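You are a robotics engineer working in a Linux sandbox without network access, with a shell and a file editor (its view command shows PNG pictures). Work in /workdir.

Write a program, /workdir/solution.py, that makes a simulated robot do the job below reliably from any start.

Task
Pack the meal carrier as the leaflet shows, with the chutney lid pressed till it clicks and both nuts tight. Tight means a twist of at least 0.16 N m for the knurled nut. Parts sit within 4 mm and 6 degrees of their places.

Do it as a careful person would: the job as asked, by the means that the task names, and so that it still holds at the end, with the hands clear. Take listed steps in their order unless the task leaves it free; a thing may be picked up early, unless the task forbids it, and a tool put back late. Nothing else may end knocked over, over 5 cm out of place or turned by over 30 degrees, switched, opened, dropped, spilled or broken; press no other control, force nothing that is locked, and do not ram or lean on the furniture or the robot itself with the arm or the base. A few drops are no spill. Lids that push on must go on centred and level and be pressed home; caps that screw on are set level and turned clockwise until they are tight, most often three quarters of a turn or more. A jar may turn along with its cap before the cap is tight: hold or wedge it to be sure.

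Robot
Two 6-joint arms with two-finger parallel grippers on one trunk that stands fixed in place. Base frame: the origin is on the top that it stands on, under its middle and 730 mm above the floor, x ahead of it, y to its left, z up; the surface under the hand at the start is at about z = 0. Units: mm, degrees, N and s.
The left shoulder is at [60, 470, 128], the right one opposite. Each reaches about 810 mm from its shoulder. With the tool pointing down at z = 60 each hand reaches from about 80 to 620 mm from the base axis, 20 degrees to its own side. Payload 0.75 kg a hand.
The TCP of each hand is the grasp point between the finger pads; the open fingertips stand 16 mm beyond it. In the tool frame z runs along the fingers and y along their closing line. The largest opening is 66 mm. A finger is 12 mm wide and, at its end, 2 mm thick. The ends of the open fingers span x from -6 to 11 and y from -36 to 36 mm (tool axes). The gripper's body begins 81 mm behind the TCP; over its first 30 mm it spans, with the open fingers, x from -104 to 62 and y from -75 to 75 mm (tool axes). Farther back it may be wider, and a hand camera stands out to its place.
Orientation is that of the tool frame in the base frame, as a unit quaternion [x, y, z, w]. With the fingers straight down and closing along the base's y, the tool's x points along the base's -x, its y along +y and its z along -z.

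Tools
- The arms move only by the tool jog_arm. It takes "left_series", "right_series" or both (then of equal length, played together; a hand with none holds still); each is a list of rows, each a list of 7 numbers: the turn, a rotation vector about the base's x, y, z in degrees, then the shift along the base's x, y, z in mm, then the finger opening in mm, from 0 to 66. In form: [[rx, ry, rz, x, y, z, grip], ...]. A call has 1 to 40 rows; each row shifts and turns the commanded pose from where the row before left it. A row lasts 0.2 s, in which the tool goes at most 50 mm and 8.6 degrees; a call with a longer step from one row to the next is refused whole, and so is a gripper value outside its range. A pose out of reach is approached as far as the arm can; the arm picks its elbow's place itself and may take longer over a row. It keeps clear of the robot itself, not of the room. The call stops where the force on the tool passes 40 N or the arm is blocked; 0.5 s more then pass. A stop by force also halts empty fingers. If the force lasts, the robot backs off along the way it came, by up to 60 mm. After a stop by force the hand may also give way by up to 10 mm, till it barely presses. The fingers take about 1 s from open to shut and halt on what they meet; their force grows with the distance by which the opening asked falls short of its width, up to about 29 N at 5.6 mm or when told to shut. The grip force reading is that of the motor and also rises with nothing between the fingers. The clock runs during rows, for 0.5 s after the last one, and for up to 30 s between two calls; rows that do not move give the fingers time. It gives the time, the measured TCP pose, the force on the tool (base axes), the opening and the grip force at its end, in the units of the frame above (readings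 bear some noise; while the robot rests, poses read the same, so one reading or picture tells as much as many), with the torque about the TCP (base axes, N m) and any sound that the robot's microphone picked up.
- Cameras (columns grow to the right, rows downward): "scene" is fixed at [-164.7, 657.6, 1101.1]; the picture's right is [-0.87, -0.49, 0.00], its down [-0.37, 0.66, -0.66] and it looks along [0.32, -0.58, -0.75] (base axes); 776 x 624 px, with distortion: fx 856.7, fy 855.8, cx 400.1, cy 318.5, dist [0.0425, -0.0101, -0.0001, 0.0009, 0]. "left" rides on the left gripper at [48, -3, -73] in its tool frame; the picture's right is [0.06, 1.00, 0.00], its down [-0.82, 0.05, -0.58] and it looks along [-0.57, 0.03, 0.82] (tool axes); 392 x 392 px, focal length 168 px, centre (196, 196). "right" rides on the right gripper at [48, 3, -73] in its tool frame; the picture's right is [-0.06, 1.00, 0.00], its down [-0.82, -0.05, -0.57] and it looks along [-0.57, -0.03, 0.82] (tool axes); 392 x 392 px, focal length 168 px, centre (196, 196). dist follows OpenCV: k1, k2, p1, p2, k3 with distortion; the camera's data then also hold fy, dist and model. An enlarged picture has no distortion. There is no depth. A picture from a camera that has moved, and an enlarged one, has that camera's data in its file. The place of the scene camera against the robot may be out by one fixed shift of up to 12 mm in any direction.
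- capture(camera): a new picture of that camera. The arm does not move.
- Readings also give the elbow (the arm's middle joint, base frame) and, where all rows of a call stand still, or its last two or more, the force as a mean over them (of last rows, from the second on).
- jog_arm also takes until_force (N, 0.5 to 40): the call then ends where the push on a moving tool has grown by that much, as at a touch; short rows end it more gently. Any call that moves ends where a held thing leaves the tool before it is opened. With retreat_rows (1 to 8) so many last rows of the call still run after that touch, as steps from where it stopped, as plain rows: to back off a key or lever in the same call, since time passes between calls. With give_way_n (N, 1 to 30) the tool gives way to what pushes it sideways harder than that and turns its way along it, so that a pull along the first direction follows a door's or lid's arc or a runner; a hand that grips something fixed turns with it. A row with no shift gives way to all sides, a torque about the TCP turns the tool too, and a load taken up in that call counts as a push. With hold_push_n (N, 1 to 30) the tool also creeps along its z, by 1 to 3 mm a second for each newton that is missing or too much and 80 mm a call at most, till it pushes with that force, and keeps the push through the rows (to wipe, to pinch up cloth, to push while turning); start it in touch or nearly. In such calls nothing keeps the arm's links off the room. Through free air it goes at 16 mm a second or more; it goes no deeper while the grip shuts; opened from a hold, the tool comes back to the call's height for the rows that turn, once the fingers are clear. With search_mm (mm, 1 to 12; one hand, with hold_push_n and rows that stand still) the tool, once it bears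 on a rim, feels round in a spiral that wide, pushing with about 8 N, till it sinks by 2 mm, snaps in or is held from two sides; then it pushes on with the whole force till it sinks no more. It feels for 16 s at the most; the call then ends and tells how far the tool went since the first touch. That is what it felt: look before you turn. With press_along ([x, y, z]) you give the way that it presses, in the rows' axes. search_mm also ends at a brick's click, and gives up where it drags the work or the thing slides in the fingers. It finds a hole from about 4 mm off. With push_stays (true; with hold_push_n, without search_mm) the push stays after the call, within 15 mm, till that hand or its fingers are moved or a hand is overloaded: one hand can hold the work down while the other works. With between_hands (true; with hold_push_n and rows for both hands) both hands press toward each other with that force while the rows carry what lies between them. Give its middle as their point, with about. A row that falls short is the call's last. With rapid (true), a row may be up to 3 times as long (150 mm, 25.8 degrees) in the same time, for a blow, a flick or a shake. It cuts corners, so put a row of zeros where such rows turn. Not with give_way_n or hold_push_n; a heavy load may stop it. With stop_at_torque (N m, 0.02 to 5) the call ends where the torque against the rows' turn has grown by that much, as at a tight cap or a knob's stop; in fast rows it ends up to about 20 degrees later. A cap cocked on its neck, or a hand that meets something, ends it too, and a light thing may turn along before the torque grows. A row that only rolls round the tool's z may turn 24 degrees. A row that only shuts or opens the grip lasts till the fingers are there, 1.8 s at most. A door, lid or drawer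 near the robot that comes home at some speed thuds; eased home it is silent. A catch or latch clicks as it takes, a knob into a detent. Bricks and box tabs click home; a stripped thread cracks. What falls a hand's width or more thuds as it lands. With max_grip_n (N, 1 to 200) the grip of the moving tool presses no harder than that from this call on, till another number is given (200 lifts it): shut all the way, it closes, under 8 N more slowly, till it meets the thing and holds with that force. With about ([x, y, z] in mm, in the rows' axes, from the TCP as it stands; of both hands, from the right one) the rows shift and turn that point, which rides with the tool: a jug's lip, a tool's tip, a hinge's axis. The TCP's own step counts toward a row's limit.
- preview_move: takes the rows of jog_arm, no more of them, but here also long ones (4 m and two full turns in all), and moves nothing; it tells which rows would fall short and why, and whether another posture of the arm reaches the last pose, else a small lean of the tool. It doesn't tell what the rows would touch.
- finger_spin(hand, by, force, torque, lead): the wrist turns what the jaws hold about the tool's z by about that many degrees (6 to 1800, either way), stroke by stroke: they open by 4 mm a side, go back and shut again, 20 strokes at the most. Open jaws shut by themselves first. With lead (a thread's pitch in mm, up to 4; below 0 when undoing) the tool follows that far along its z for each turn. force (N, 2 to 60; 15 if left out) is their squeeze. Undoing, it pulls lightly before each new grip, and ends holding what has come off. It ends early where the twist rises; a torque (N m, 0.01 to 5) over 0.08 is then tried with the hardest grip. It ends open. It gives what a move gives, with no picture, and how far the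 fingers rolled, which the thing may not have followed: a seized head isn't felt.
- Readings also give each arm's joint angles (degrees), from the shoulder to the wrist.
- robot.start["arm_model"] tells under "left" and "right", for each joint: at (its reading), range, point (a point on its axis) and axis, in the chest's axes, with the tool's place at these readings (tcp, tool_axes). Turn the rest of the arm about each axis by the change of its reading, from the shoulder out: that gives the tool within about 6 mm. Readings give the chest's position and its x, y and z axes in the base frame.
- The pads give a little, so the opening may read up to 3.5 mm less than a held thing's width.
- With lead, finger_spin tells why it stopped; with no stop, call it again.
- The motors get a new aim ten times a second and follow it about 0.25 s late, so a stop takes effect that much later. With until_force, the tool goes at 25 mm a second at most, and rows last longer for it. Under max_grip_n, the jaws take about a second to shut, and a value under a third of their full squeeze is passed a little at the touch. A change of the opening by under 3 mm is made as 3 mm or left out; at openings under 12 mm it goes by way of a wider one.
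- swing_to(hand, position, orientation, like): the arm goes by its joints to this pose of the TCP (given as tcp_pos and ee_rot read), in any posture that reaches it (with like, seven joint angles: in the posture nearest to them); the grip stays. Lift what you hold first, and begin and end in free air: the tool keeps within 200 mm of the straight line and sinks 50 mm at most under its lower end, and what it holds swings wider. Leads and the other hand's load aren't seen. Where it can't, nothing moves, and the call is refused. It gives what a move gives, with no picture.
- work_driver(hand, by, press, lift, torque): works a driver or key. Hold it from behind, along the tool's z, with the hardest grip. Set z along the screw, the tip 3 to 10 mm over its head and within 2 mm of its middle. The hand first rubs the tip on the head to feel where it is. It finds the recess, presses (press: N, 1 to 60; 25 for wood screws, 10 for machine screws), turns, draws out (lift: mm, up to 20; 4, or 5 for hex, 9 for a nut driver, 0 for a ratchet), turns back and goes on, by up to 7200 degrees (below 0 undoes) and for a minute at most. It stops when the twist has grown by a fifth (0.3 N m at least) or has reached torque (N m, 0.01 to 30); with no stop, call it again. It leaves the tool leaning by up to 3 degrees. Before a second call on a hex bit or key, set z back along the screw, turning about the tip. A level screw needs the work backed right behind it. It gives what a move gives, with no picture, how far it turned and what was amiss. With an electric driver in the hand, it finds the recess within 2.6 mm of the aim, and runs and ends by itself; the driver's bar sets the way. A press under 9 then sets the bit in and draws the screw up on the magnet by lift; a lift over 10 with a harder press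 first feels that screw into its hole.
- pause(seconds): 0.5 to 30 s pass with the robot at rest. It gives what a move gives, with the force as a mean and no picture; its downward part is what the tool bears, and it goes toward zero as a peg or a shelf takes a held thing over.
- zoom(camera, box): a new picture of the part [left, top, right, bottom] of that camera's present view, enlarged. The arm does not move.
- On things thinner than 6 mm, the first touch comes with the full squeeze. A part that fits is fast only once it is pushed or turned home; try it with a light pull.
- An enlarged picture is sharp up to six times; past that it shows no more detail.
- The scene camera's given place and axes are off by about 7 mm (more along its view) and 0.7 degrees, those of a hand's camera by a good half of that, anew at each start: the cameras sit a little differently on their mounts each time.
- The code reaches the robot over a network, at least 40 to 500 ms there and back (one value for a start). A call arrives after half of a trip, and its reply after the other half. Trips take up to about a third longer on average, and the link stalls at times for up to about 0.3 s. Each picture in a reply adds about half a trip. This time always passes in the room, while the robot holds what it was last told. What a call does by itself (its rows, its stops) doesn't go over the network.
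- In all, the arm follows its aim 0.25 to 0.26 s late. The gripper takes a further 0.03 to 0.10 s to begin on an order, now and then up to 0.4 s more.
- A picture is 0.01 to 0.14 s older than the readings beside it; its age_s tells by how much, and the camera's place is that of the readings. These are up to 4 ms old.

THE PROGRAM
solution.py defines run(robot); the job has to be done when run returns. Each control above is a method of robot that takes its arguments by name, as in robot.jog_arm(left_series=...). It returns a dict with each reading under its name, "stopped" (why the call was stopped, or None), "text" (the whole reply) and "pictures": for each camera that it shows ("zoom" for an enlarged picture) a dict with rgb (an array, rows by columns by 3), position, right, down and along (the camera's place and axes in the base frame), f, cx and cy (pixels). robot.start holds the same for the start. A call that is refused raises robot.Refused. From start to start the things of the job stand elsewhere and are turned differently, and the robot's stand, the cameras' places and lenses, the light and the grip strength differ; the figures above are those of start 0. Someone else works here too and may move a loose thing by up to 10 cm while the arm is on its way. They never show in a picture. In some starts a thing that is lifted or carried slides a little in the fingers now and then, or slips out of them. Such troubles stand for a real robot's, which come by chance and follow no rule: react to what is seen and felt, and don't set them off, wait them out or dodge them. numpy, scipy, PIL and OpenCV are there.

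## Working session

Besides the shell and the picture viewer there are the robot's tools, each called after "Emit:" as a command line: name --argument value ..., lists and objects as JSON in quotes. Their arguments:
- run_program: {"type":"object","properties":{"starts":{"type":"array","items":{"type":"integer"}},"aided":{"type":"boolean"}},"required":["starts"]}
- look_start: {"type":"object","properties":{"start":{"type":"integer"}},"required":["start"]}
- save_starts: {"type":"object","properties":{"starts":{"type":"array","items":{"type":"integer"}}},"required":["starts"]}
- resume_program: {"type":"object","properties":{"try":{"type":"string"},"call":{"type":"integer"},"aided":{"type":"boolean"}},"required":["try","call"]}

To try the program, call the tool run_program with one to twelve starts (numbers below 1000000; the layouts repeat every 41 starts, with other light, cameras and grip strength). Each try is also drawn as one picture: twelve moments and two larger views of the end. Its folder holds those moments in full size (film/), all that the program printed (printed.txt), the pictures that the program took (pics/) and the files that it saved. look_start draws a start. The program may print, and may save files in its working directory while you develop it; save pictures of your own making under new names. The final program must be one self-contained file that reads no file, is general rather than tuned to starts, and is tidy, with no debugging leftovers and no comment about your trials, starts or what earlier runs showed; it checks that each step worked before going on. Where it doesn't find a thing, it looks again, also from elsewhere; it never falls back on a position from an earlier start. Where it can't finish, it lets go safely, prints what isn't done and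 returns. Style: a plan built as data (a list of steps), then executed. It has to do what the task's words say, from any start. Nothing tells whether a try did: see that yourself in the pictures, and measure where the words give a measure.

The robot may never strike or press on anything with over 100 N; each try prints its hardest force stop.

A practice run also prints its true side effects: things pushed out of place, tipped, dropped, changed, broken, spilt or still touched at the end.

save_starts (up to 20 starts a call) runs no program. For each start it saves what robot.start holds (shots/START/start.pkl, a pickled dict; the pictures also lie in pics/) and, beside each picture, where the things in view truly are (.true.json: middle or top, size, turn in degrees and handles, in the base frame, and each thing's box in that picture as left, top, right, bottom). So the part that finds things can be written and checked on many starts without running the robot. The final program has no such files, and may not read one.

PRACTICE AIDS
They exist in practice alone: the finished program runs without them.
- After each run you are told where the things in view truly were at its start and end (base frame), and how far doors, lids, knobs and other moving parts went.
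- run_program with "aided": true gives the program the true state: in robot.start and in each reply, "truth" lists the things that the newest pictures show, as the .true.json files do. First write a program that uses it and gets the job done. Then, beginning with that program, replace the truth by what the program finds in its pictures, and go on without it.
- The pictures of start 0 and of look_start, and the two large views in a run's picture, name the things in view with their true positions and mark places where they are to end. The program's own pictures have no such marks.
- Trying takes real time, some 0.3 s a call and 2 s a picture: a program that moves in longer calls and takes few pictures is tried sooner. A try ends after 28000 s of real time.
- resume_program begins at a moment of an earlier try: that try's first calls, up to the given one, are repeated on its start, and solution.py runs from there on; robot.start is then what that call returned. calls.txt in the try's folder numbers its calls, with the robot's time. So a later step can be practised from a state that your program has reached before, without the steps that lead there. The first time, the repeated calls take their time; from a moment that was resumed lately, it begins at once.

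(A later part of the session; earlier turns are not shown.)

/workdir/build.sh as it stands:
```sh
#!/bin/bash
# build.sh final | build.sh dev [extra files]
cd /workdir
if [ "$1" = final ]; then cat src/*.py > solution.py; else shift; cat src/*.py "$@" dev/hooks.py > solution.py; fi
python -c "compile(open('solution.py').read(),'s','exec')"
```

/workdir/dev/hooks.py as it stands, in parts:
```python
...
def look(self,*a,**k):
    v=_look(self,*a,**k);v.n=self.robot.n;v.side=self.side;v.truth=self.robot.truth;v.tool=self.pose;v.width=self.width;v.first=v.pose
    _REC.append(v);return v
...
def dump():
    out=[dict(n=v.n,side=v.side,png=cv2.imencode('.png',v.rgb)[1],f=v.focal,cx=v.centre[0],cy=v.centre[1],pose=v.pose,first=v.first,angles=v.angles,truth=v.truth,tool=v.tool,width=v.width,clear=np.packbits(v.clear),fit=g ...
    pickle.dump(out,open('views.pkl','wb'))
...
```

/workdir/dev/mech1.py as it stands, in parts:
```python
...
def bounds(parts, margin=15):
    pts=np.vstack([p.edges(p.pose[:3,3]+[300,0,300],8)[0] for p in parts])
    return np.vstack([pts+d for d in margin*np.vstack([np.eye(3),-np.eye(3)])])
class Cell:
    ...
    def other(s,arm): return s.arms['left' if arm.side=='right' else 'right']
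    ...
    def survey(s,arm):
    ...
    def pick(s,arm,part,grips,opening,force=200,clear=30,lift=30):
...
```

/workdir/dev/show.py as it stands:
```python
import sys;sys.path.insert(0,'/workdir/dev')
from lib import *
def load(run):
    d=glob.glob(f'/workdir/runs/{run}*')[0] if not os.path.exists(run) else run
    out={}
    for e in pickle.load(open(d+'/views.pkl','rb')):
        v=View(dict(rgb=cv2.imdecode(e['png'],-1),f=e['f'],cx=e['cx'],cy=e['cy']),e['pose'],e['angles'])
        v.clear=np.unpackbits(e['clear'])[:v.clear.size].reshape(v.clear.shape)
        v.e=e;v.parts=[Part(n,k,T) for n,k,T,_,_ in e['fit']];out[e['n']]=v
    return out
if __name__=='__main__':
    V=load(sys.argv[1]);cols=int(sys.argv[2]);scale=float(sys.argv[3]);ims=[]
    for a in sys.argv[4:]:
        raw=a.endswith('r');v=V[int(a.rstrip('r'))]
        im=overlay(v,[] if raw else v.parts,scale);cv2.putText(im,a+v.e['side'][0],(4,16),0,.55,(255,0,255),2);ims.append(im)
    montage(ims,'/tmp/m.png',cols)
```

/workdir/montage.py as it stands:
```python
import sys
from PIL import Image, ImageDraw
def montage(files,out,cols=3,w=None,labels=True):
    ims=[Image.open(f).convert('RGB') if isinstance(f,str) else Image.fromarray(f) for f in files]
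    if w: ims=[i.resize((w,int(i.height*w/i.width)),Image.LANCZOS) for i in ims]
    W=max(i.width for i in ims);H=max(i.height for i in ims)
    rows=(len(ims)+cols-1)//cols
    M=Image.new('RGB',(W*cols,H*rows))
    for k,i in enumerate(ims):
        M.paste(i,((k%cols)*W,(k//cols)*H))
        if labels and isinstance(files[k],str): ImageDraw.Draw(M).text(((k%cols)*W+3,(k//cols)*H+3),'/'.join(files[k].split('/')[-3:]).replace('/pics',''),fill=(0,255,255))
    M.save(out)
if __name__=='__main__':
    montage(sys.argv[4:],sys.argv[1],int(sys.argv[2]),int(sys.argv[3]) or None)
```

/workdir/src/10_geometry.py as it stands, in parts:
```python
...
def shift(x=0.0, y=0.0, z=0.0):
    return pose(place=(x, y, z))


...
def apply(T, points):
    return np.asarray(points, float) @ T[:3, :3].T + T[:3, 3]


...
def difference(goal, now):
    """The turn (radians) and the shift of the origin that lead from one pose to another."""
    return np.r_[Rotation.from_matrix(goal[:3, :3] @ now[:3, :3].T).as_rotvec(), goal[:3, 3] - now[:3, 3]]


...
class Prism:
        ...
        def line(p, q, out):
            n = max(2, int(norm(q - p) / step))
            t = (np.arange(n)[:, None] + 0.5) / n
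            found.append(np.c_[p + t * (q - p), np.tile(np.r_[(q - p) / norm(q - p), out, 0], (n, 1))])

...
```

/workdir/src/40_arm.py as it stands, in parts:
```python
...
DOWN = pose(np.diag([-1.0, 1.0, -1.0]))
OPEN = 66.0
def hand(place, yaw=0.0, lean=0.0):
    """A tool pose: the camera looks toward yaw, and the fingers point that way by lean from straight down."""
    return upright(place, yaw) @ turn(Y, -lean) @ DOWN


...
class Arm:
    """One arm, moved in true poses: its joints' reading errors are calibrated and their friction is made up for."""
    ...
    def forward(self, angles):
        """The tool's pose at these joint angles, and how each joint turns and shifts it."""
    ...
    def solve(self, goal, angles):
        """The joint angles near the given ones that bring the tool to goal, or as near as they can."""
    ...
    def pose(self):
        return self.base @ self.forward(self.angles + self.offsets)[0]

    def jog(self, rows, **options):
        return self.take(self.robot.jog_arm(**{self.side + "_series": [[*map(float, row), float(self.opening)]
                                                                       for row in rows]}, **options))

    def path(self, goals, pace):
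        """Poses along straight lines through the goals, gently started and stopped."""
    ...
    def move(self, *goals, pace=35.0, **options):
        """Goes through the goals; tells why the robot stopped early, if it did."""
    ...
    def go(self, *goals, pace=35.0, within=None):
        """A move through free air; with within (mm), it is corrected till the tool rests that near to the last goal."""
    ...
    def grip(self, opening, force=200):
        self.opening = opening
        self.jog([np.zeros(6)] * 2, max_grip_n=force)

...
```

View /tmp/m.png

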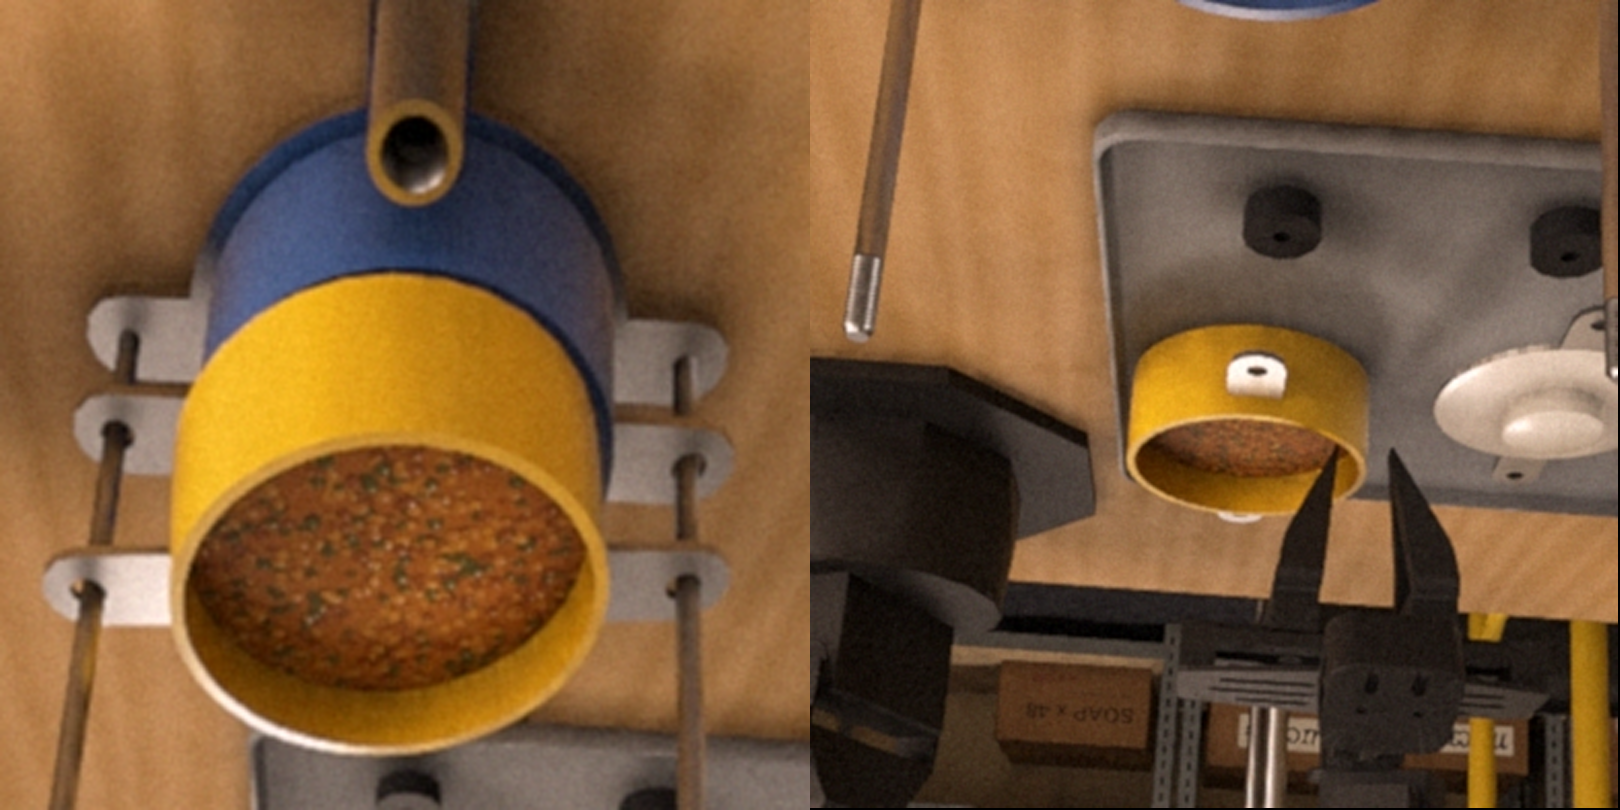

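```bash
cd /workdir; sed -n 20,24p runs/007_start0/calls.txt | cut -c1-300
cat > dev/fric.py <<'E'
def run(robot):
    out=[]
    for side in('right','left'):
        a=Arm(robot,side);g=a.sign
        cmd=pose(DOWN[:3,:3],robot.start[side+'_tcp_pos'])
        def to(T,n,tag,still=0):
            nonlocal cmd
            d=difference(T,cmd)*np.r_[[180/np.pi]*3,1,1,1];a.jog([d/n]*n+[np.zeros(6)]*still);cmd=T
            out.append(dict(side=side,tag=tag,n=n,cmd=a.solve(cmd,a.angles),read=a.angles.copy(),F=a.reply[side+'_force'],T=a.reply[side+'_ft_torque'],J=a.forward(a.angles)[1],t=a.reply['clock']))
        home=hand((225,-40+g*50,215 if g>0 else 200))
        if g<0:
            b=Arm(robot,'left');b.go(hand((250,250,260)));robot.start.update({k:v for k,v in b.reply.items() if k.startswith('left')})
        to(hand((225,g*200,260)),10,'go');to(home,10,'go');q=a.solve(home,a.angles)
        for j in(0,1,2):
            for s in [1]*8+[-1]*14+[1]*6:
                q=q.copy();q[j]+=np.radians(0.08 if j==0 else 0.2)*s;to(a.forward(q)[0],1,'j%d'%j)
        to(home,3,'home')
        for i in range(3): to(home,1,'still')
        for n in(1,2,4,8):
            for k in range(1,4): to(shift(z=-20*k)@home,n,'down')
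            to(home,4,'up')
        to(hand((225,g*250,260)),10,'go')
    pickle.dump(out,open('fric.pkl','wb'))
E
./build.sh dev dev/fric.py
```

```text
20 47.8 s jog_arm
21 48.6 s jog_arm
22 49.4 s jog_arm
23 50.3 s jog_arm
24 50.4 s capture
```

Emit:
run_program --starts '[0,3]' --aided true

```text
start 0: the program ran to its end; ended at 215 s after 215 calls; force stops 0; side effects: none; picture: runs/008_start0/film.png
truly, at the start (base frame, mm): meal carrier frame middle [342.0, -67.0, 84.0], turned -83.0 degrees; rice meal tin middle [240.0, 235.0, 25.0], turned -90.0 degrees; lentil meal tin middle [238.0, -357.0, 25.0], turned -90.0 degrees; date meal tin middle [390.0, 236.0, 25.0], turned -90.0 degrees; chutney pot middle [311.0, 100.0, 17.0], turned -90.0 degrees; meal carrier lid middle [372.0, -356.0, 12.0], turned -90.0 degrees; carrying handle middle [466.0, -341.0, 28.0], turned -90.0 degrees; carrier spoon middle [416.0, 96.0, 67.0], turned -90.0 degrees; chutney lid middle [211.0, 100.0, 12.0], turned -90.0 degrees; knurled nut middle [241.0, -222.0, 12.0], turned -90.0 degrees; knurled nut middle [341.0, -222.0, 12.0], turned -90.0 degrees; meal tin tray middle [315.0, 200.0, 17.0], turned -90.0 degrees; carrier parts tray middle [332.0, -322.0, 6.0], turned -90.0 degrees; meal carrier leaflet middle [632.0, -39.0, 133.0], turned -90.0 degrees
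truly, at the end (base frame, mm): meal carrier frame middle [342.0, -67.0, 84.0], turned -83.0 degrees; rice meal tin middle [240.0, 235.0, 25.0], turned -90.0 degrees; lentil meal tin middle [238.0, -357.0, 25.0], turned -90.0 degrees; date meal tin middle [390.0, 236.0, 25.0], turned -90.0 degrees; chutney pot middle [311.0, 100.0, 17.0], turned -90.0 degrees; meal carrier lid middle [372.0, -356.0, 12.0], turned -90.0 degrees; carrying handle middle [466.0, -341.0, 28.0], turned -90.0 degrees; carrier spoon middle [416.0, 96.0, 67.0], turned -90.0 degrees; chutney lid middle [211.0, 100.0, 12.0], turned -90.0 degrees; knurled nut middle [241.0, -222.0, 12.0], turned -90.0 degrees; knurled nut middle [341.0, -222.0, 12.0], turned -90.0 degrees; meal tin tray middle [315.0, 200.0, 17.0], turned -90.0 degrees; carrier parts tray middle [332.0, -322.0, 6.0], turned -90.0 degrees
calls 215 pics 0 cpu 1

start 3: the program ran to its end; ended at 203 s after 215 calls; force stops 0; side effects: none; picture: runs/008_start3/film.png
truly, at the start (base frame, mm): meal carrier frame middle [353.0, -90.0, 84.0], turned -86.0 degrees; rice meal tin middle [265.0, 255.0, 25.0], turned -90.0 degrees; lentil meal tin middle [240.0, -371.0, 25.0], turned -92.0 degrees; date meal tin middle [415.0, 255.0, 25.0], turned -90.0 degrees; chutney pot middle [335.0, 120.0, 17.0], turned -90.0 degrees; meal carrier lid middle [374.0, -375.0, 12.0], turned -92.0 degrees; carrying handle middle [469.0, -364.0, 28.0], turned -92.0 degrees; carrier spoon middle [440.0, 115.0, 67.0], turned -90.0 degrees; chutney lid middle [235.0, 120.0, 12.0], turned -90.0 degrees; knurled nut middle [249.0, -236.0, 12.0], turned -92.0 degrees; knurled nut middle [349.0, -239.0, 12.0], turned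 -92.0 degrees; meal tin tray middle [340.0, 220.0, 17.0], turned -90.0 degrees; carrier parts tray middle [335.0, -339.0, 6.0], turned -92.0 degrees; meal carrier leaflet middle [611.0, -88.0, 133.0], turned -90.0 degrees
truly, at the end (base frame, mm): meal carrier frame middle [353.0, -90.0, 84.0], turned -86.0 degrees; rice meal tin middle [265.0, 255.0, 25.0], turned -90.0 degrees; lentil meal tin middle [240.0, -371.0, 25.0], turned -92.0 degrees; date meal tin middle [415.0, 255.0, 25.0], turned -90.0 degrees; chutney pot middle [335.0, 120.0, 17.0], turned -90.0 degrees; meal carrier lid middle [374.0, -375.0, 12.0], turned -92.0 degrees; carrying handle middle [469.0, -364.0, 28.0], turned -92.0 degrees; carrier spoon middle [440.0, 115.0, 67.0], turned -90.0 degrees; chutney lid middle [235.0, 120.0, 12.0], turned -90.0 degrees; knurled nut middle [249.0, -236.0, 12.0], turned -92.0 degrees; knurled nut middle [349.0, -239.0, 12.0], turned -92.0 degrees; meal tin tray middle [340.0, 220.0, 17.0], turned -90.0 degrees; carrier parts tray middle [335.0, -339.0, 6.0], turned -92.0 degrees
calls 215 pics 0 cpu 1
```

```bash
cd /workdir; python - <<'E'
import pickle,numpy as np
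import matplotlib;matplotlib.use('Agg');import matplotlib.pyplot as plt
fig,ax=plt.subplots(4,4,figsize=(20,14))
r=0
for s in(0,3):
    L=pickle.load(open(f'runs/008_start{s}/fric.pkl','rb'))
    for side in('right','left'):
        D=[e for e in L if e['side']==side]
        for j in range(3):
            E=[e for e in D if e['tag']=='j%d'%j]
            c=np.degrees([e['cmd'][j] for e in E]);q=np.degrees([e['read'][j] for e in E])
            ax[r,j].plot(c-c[0],'.-');ax[r,j].plot(q-c[0],'.-');ax[r,j].grid()
            tau=[(e['J'].T@np.r_[np.array(e['T'])*1000,e['F']])[j]/1000 for e in E]
            k=np.polyfit(np.radians(c-q),tau,1);ax[r,j].set_title(f'{s} {side} j{j} k={k.round(2)} res={np.std(tau-np.polyval(k,np.radians(c-q))):.2f}')
        E=[e for e in D if e['tag'] in('home','still','down','up')]
        ax[r,3].plot(np.degrees([e['cmd']-e['read'] for e in E]),'.-');ax[r,3].grid();ax[r,3].legend('012345')
        r+=1
plt.tight_layout();plt.savefig('/tmp/m.png',dpi=80)
E
```

```text
Traceback (most recent call last):
  File "<stdin>", line 2, in <module>
ModuleNotFoundError: No module named 'matplotlib'
```

View /tmp/m.png

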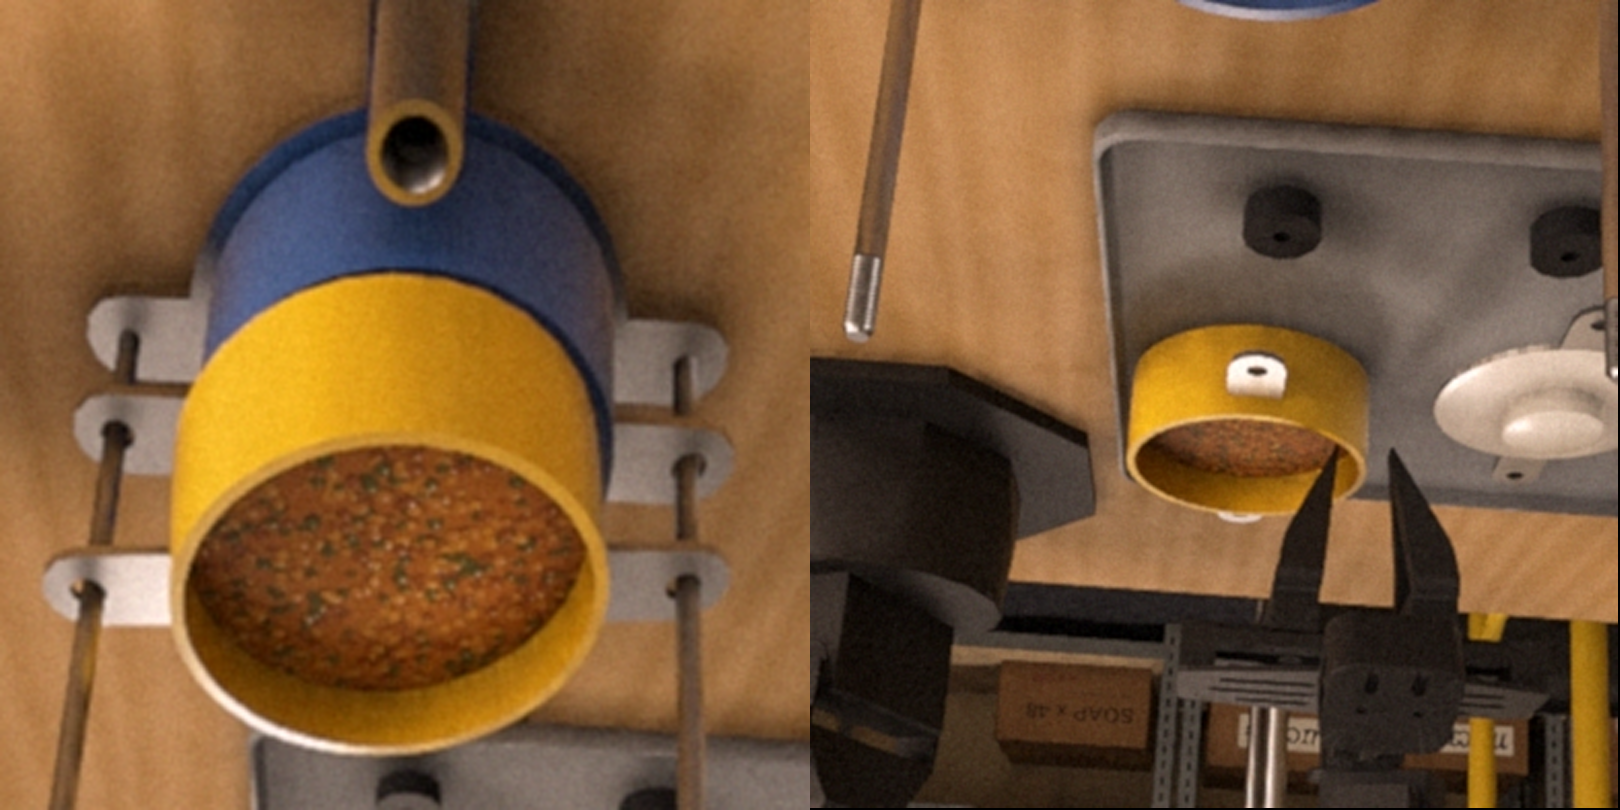

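```bash
cd /workdir; cat >> dev/lib.py <<'E'
def plot(Y,title='',w=450,h=300):
    Y=np.array(Y,float).reshape(len(Y),-1);im=np.full((h,w,3),255,np.uint8);lo,hi=Y.min(),Y.max();hi+=1e-9
    fy=lambda y:int(h-12-(y-lo)/(hi-lo)*(h-36));st=10**np.floor(np.log10((hi-lo)/2));st*=2 if (hi-lo)/st>10 else 1
    for g in np.arange(np.ceil(lo/st),hi/st)*st: cv2.line(im,(0,fy(g)),(w,fy(g)),(215,215,215));cv2.putText(im,'%.3g'%g,(0,fy(g)),0,.35,(0,0,0))
    for y,c in zip(Y.T,[(0,0,220),(230,120,0),(0,160,0),(220,0,0),(150,0,200),(100,100,100)]):
        P=np.array([(int(30+i*(w-40)/max(1,len(y)-1)),fy(v)) for i,v in enumerate(y)]);cv2.polylines(im,[P],False,c,1,cv2.LINE_AA)
        for p in P: cv2.circle(im,tuple(map(int,p)),2,c,-1)
    cv2.putText(im,title,(30,14),0,.45,(0,0,0));return im
E
python - <<'E'
import sys;sys.path.insert(0,'dev')
from lib import *
ims=[]
for s in(0,3):
    L=pickle.load(open(f'runs/008_start{s}/fric.pkl','rb'))
    for side in('right','left'):
        D=[e for e in L if e['side']==side]
        for j in range(3):
            E=[e for e in D if e['tag']=='j%d'%j]
            c=np.degrees([e['cmd'][j] for e in E]);q=np.degrees([e['read'][j] for e in E])
            tau=[(e['J'].T@np.r_[np.array(e['T'])*1000,e['F']])[j]/1000 for e in E]
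            k=np.polyfit(np.radians(c-q),tau,1);ims.append(plot(np.c_[c-c[0],q-c[0]],f'{s} {side} j{j} k={k.round(2)} res={np.std(tau-np.polyval(k,np.radians(c-q))):.2f}'))
        E=[e for e in D if e['tag'] in('home','still','down','up')]
        ims.append(plot(np.degrees([e['cmd']-e['read'] for e in E])))
montage(ims,'/tmp/m.png',4)
E
```

```text
(no output)
```

View /tmp/m.png

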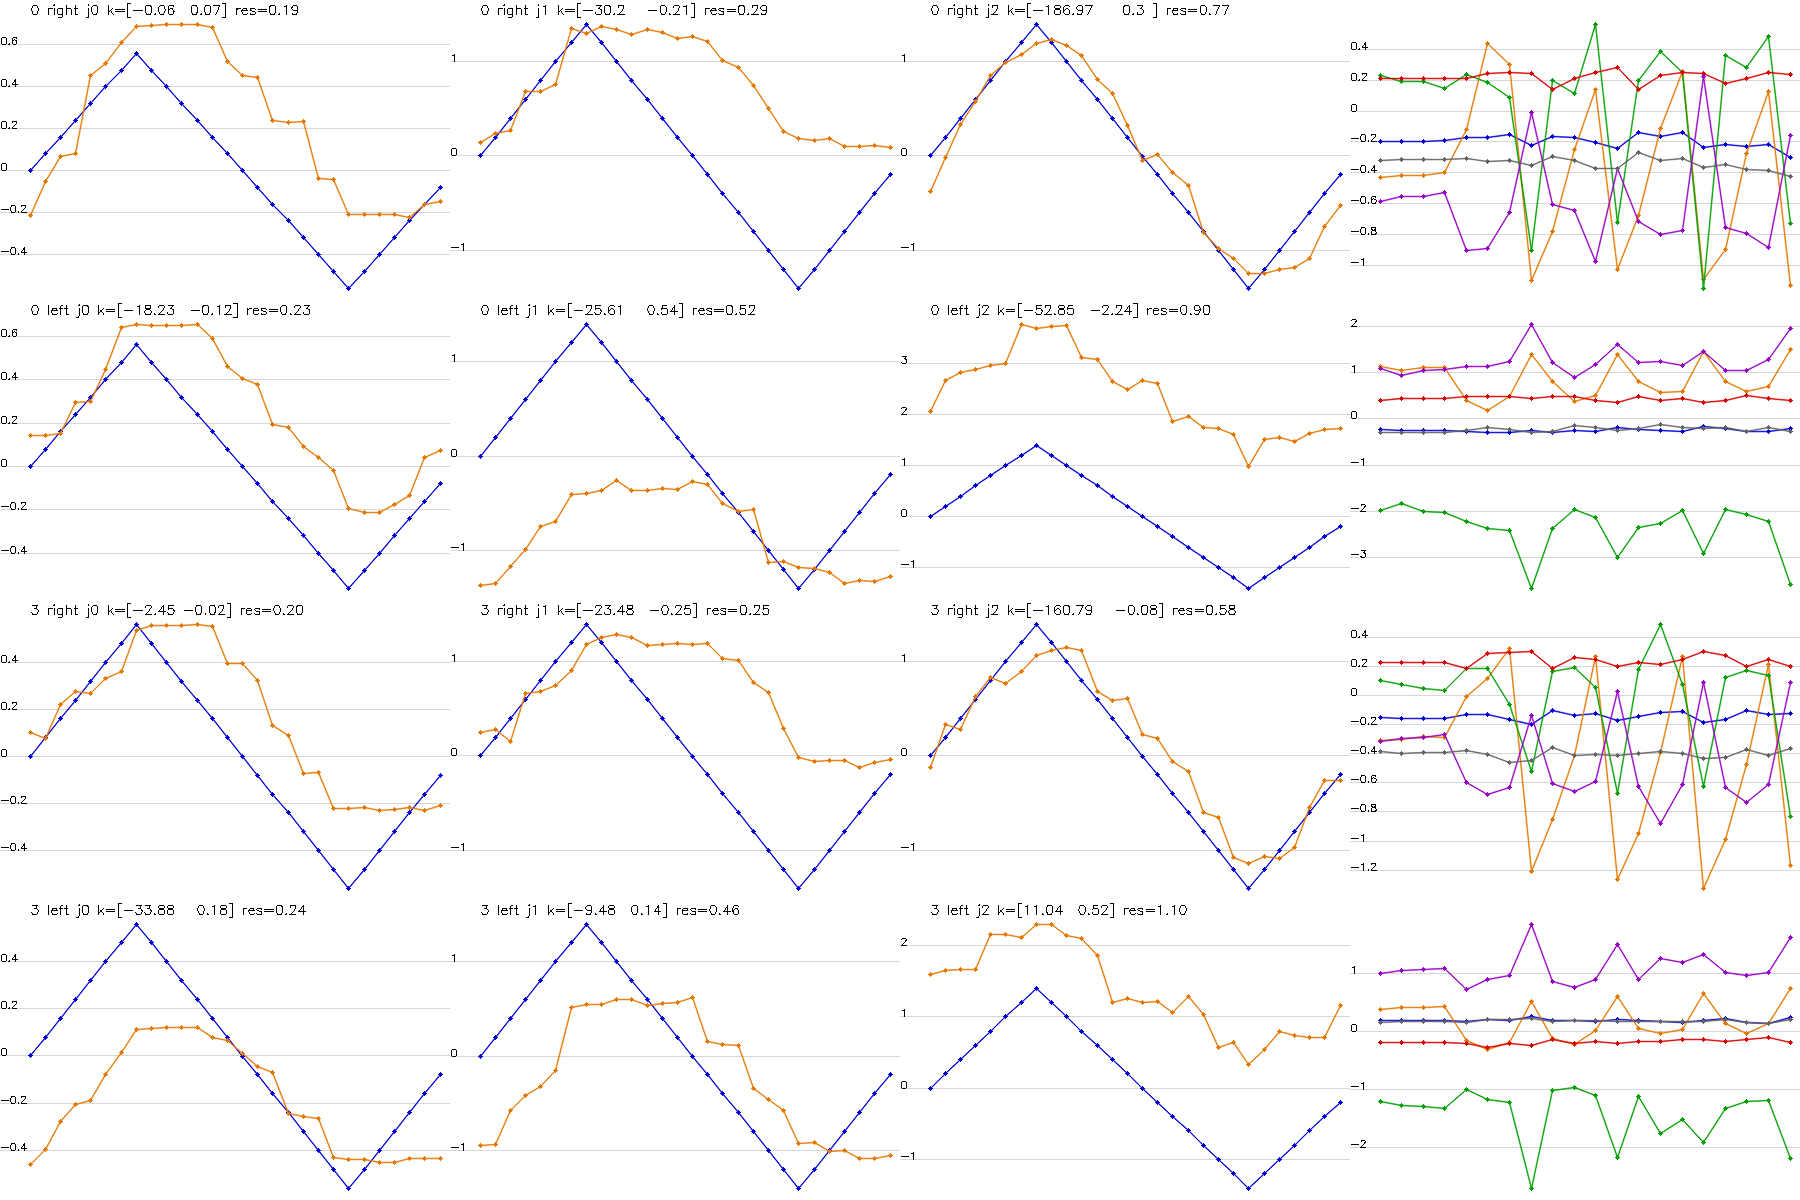

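```bash
cd /workdir; sed '/^def run(robot):/,$d' dev/mech1.py > dev/cell1.py
cat > dev/under.py <<'E'
def run(robot):
    c=Cell(robot);L,R=c.arms['left'],c.arms['right']
    for a in(L,R): c.survey(a)
    for name,arm,grips,op,force,clear in (('rice tin',L,[hand((0,-50.7,45),180),hand((0,50.7,45),0)],22,200,30),('chutney lid',L,[hand((0,0,22),0)],56,12,25),('chutney pot',L,[hand((0,0,33),0)],56,12,25),
        ('spoon',L,[hand((0,0,118),0)],30,12,40),('nut',R,[hand((0,0,21),180)],50,15,25),('carrier lid',R,[hand((0,0,21),180)],64,200,25),('handle',R,[hand((0,0,46),180)],40,200,30)):
        part=c.parts[name];g=arm.sign;obs=c.other(arm)
        obs.opening=OPEN;obs.go(hand((200,-g*160-30,240),90*g,55),hand((200,-g*130-30,130),90*g,55))
        c.pick(arm,part,grips,op,force,clear,lift=45)
        back=arm.pose;up=shift(z=230-back[2,3])@back
        arm.go(up,hand((200,g*60-30,215 if name!='spoon' else 250),0 if name!='spoon' else 45))
        obs.look(bounds([part],8));arm.look()
        if name in('rice tin','spoon'):
            obs.go(hand((200,-g*130-30,part.pose[2,3]),90*g,55));obs.look(bounds([part],8))
            obs.look(apply(part.pose,[(x,0,z) for x in((35,65) if name!='spoon' else(-20,20)) for z in(-10,20)]))
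        arm.go(up,back,within=1);arm.move(shift(z=-46)@back,pace=5);arm.load=None;arm.grip(op);arm.go(up)
        arm.go(hand((250,g*250,250),0))
        obs.go(hand((200,-g*200-30,260),90*g,20))
E
./build.sh dev dev/cell1.py dev/under.py
```

```text
(no output)
```

Emit:
run_program --starts '[3]' --aided true

```text
start 3: the program ran to its end; ended at 388 s after 216 calls; force stops 0; side effects: none; picture: runs/009_start3/film.png
truly, at the start (base frame, mm): meal carrier frame middle [353.0, -90.0, 84.0], turned -86.0 degrees; rice meal tin middle [265.0, 255.0, 25.0], turned -90.0 degrees; lentil meal tin middle [240.0, -371.0, 25.0], turned -92.0 degrees; date meal tin middle [415.0, 255.0, 25.0], turned -90.0 degrees; chutney pot middle [335.0, 120.0, 17.0], turned -90.0 degrees; meal carrier lid middle [374.0, -375.0, 12.0], turned -92.0 degrees; carrying handle middle [469.0, -364.0, 28.0], turned -92.0 degrees; carrier spoon middle [440.0, 115.0, 67.0], turned -90.0 degrees; chutney lid middle [235.0, 120.0, 12.0], turned -90.0 degrees; knurled nut middle [249.0, -236.0, 12.0], turned -92.0 degrees; knurled nut middle [349.0, -239.0, 12.0], turned -92.0 degrees; meal tin tray middle [340.0, 220.0, 17.0], turned -90.0 degrees; carrier parts tray middle [335.0, -339.0, 6.0], turned -92.0 degrees; meal carrier leaflet middle [611.0, -88.0, 133.0], turned -90.0 degrees
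truly, at the end (base frame, mm): meal carrier frame middle [353.0, -90.0, 84.0], turned -86.0 degrees; rice meal tin middle [269.0, 261.0, 25.0], turned -97.0 degrees; lentil meal tin middle [240.0, -371.0, 25.0], turned -92.0 degrees; date meal tin middle [415.0, 255.0, 25.0], turned -90.0 degrees; meal carrier lid middle [372.0, -374.0, 12.0], turned -92.0 degrees; carrying handle middle [467.0, -361.0, 28.0], turned -92.0 degrees; carrier spoon middle [439.0, 114.0, 67.0], turned -87.0 degrees; chutney lid middle [238.0, 120.0, 12.0], turned -90.0 degrees; knurled nut middle [248.0, -234.0, 12.0], turned -92.0 degrees; knurled nut middle [349.0, -239.0, 12.0], turned -92.0 degrees; carrier parts tray middle [335.0, -339.0, 6.0], turned -92.0 degrees; meal tin tray middle [340.0, 220.0, 17.0], turned -90.0 degrees; meal carrier leaflet middle [611.0, -88.0, 133.0], turned -90.0 degrees
calls 216 pics 54 cpu 8
```

```bash
cd /workdir; grep -E "zoom|capture|inhand|locate|at grip|max_grip|stopped|\['" runs/009_start3/log.txt | cut -c1-170 | sed -n 9,200p
```

```text
 #19 zoom {'camera': 'left', 'box': [73, 9, 242, 178]}
locate rice tin 0.83 rot [ 0.   0.  -0.1] mm [-1.1  0.6  0. ]
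 #23 zoom {'camera': 'left', 'box': [0, 0, 249, 249]}
locate rice tin 0.63 rot [ 0.   0.  -0.4] mm [-0.  -1.2  0. ]
at grip rot [ 0.  -0.1  0.3] mm [0.2 0.3 0.8]
 #27 zoom {'camera': 'right', 'box': [127, 116, 225, 214]}
 #28 t=54 jog l 2 {'max_grip_n': 200} [321.0, 260.3, 46.3] F [0.4, -0.4, 0.5] w 3.0 32.8  
 #30 capture {'camera': 'left'}
inhand rice tin 0.51 rot [-0.9 -0.5 -3.9] mm [ 0.5  0.3 -0.3] tilt 1.0
 #32 zoom {'camera': 'right', 'box': [137, 184, 271, 318]}
 #33 capture {'camera': 'left'}
 #35 zoom {'camera': 'right', 'box': [139, 149, 272, 282]}
 #36 zoom {'camera': 'right', 'box': [117, 154, 215, 252]}
 #42 t=76 jog l 2 {'max_grip_n': 200} [322.6, 261.1, 46.6] F [-0.3, -1.1, 0.6] w 22.0 0.2  
 #48 zoom {'camera': 'left', 'box': [152, 65, 250, 163]}
locate chutney lid 0.82 rot [ 0.  0. -0.] mm [ 0.3 -0.9  0. ]
 #52 zoom {'camera': 'left', 'box': [148, 102, 249, 203]}
locate chutney lid 0.96 rot [ 0.  0. -0.] mm [-0.4 -0.8  0. ]
at grip rot [-0.3  0.1 -0.1] mm [ 0.3 -0.5  1. ]
 #56 zoom {'camera': 'right', 'box': [130, 98, 228, 196]}
 #57 t=103 jog l 2 {'max_grip_n': 12} [243.2, 128.6, 23.9] F [0.5, -0.3, -1.0] w 35.0 10.6  
 #59 capture {'camera': 'left'}
inhand chutney lid 0.77 rot [-0.4  0.3 -0. ] mm [ 0.4 -1.9  0.4] tilt 0.8
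 #61 zoom {'camera': 'right', 'box': [152, 198, 250, 296]}
 #62 capture {'camera': 'left'}
 #70 t=126 jog l 2 {'max_grip_n': 200} [244.3, 128.6, 23.3] F [0.0, 0.0, 1.8] w 56.0 0.0  
 #76 zoom {'camera': 'left', 'box': [153, 67, 251, 165]}
locate chutney pot 0.69 rot [0. 0. 0.] mm [-1.   1.3  0. ]
 #80 zoom {'camera': 'left', 'box': [145, 98, 250, 203]}
locate chutney pot 0.55 rot [ 0.  0. -0.] mm [-0.6 -2.1  0. ]
at grip rot [-0.2 -0.1 -0.2] mm [ 0.2 -0.4  1.2]
 #84 zoom {'camera': 'right', 'box': [85, 101, 183, 199]}
 #85 t=154 jog l 2 {'max_grip_n': 12} [341.7, 125.5, 33.5] F [0.0, -0.6, -0.1] w 35.8 9.2  
 #87 capture {'camera': 'left'}
inhand chutney pot 0.91 rot [-0.9 -0.   0.1] mm [ 0.9 -1.5 -0.8] tilt 0.6
 #89 zoom {'camera': 'right', 'box': [149, 196, 247, 294]}
 #90 capture {'camera': 'left'}
 #96 t=175 jog l 2 {'max_grip_n': 200} [344.6, 126.6, 33.4] F [0.9, -0.3, 2.1] w 55.8 0.1  
 #102 zoom {'camera': 'left', 'box': [152, 80, 250, 178]}
locate spoon 0.29 rot [0.  0.  4.7] mm [0.5 0.9 0. ]
 #110 zoom {'camera': 'left', 'box': [151, 100, 249, 198]}
locate spoon 0.41 rot [ 0.   0.  -0.4] mm [1.7 0.6 0. ]
at grip rot [0.1 0.3 0.1] mm [0.4 0.3 0.8]
 #113 zoom {'camera': 'right', 'box': [39, 122, 146, 229]}
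 #114 t=205 jog l 2 {'max_grip_n': 12} [440.9, 129.1, 118.7] F [-2.0, 2.1, -0.5] w 5.2 12.7  
 #116 capture {'camera': 'left'}
inhand spoon 0.43 rot [2.5 0.9 0.5] mm [0.7 0.  0.5] tilt 2.5
 #118 zoom {'camera': 'right', 'box': [156, 191, 254, 289]}
 #119 capture {'camera': 'left'}
 #121 zoom {'camera': 'right', 'box': [156, 184, 254, 282]}
 #122 zoom {'camera': 'right', 'box': [155, 147, 253, 245]}
 #129 t=230 jog l 2 {'max_grip_n': 200} [441.2, 128.3, 116.4] F [1.1, -1.7, 2.2] w 30.0 0.0  
 #135 zoom {'camera': 'right', 'box': [149, 69, 247, 167]}
locate nut 0.91 rot [ 0.  0. -0.] mm [-1.9 -0.3  0. ]
 #141 zoom {'camera': 'right', 'box': [149, 118, 247, 216]}
locate nut 0.76 rot [0. 0. 0.] mm [3.9 0.3 0. ]
at grip rot [0.1 0.4 0.3] mm [-0.4 -0.8 -0.4]
 #145 zoom {'camera': 'left', 'box': [165, 100, 263, 198]}
 #146 t=258 jog r 2 {'max_grip_n': 15} [250.5, -229.3, 24.9] F [-1.4, -1.2, -0.1] w 27.2 12.7  
 #148 capture {'camera': 'right'}
inhand nut 0.93 rot [-0.1  0.4  0.1] mm [ 0.2 -1.1 -1.1] tilt 0.3
 #150 zoom {'camera': 'left', 'box': [141, 191, 239, 289]}
 #151 capture {'camera': 'right'}
 #156 t=279 jog r 2 {'max_grip_n': 200} [250.1, -227.1, 24.7] F [0.1, 0.1, 1.9] w 50.2 0.0  
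 #162 zoom {'camera': 'right', 'box': [125, 37, 258, 170]}
locate carrier lid 0.93 rot [0.  0.  0.1] mm [-0.   1.2  0. ]
 #168 zoom {'camera': 'right', 'box': [74, 0, 325, 251]}
locate carrier lid 0.36 rot [ 0.   0.  -0.3] mm [ 3.  -7.2  0. ]
at grip rot [-0.   0.1  0.1] mm [-0.3  0.  -0.9]
 #173 zoom {'camera': 'left', 'box': [198, 108, 296, 206]}
 #174 t=308 jog r 2 {'max_grip_n': 200} [374.8, -377.6, 25.0] F [-1.3, -0.7, 4.0] w 42.5 33.4  
 #176 capture {'camera': 'right'}
inhand carrier lid 0.84 rot [0.1 0.3 0.1] mm [0.3 4.1 0.1] tilt 0.4
 #178 zoom {'camera': 'left', 'box': [141, 184, 251, 294]}
 #179 capture {'camera': 'right'}
 #184 t=329 jog r 2 {'max_grip_n': 200} [372.9, -376.3, 25.3] F [0.7, 0.5, 2.1] w 64.5 0.1  
 #190 zoom {'camera': 'right', 'box': [123, 41, 256, 174]}
locate handle 0.65 rot [0. 0. 0.] mm [ -0.  -14.1   0. ]
 #195 zoom {'camera': 'right', 'box': [74, 0, 306, 232]}
locate handle 0.63 rot [ 0.   0.  -0.3] mm [ 2.1 -1.   0. ]
at grip rot [-0.   0.   0.1] mm [-0.8  0.5 -0.1]
 #201 zoom {'camera': 'left', 'box': [230, 115, 328, 213]}
 #202 t=357 jog r 2 {'max_grip_n': 200} [467.1, -376.1, 47.4] F [2.2, 0.3, 0.6] w 11.0 32.7  
 #204 capture {'camera': 'right'}
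inhand handle 0.49 rot [2.9 0.2 0.2] mm [ 0.2 -0.2  1.3] tilt 3.0
 #206 zoom {'camera': 'left', 'box': [141, 185, 251, 295]}
 #207 capture {'camera': 'right'}
 #213 t=378 jog r 2 {'max_grip_n': 200} [467.2, -374.1, 45.7] F [1.1, 0.4, 1.7] w 39.8 0.0  
```

```bash
cd /workdir; python dev/show.py 009 5 1 32r 35r 36r 61r 89r 121r 122r 150r 178r 206r 102 110 116 141 168 190 195 204 80 151
```

```text
(no output)
```

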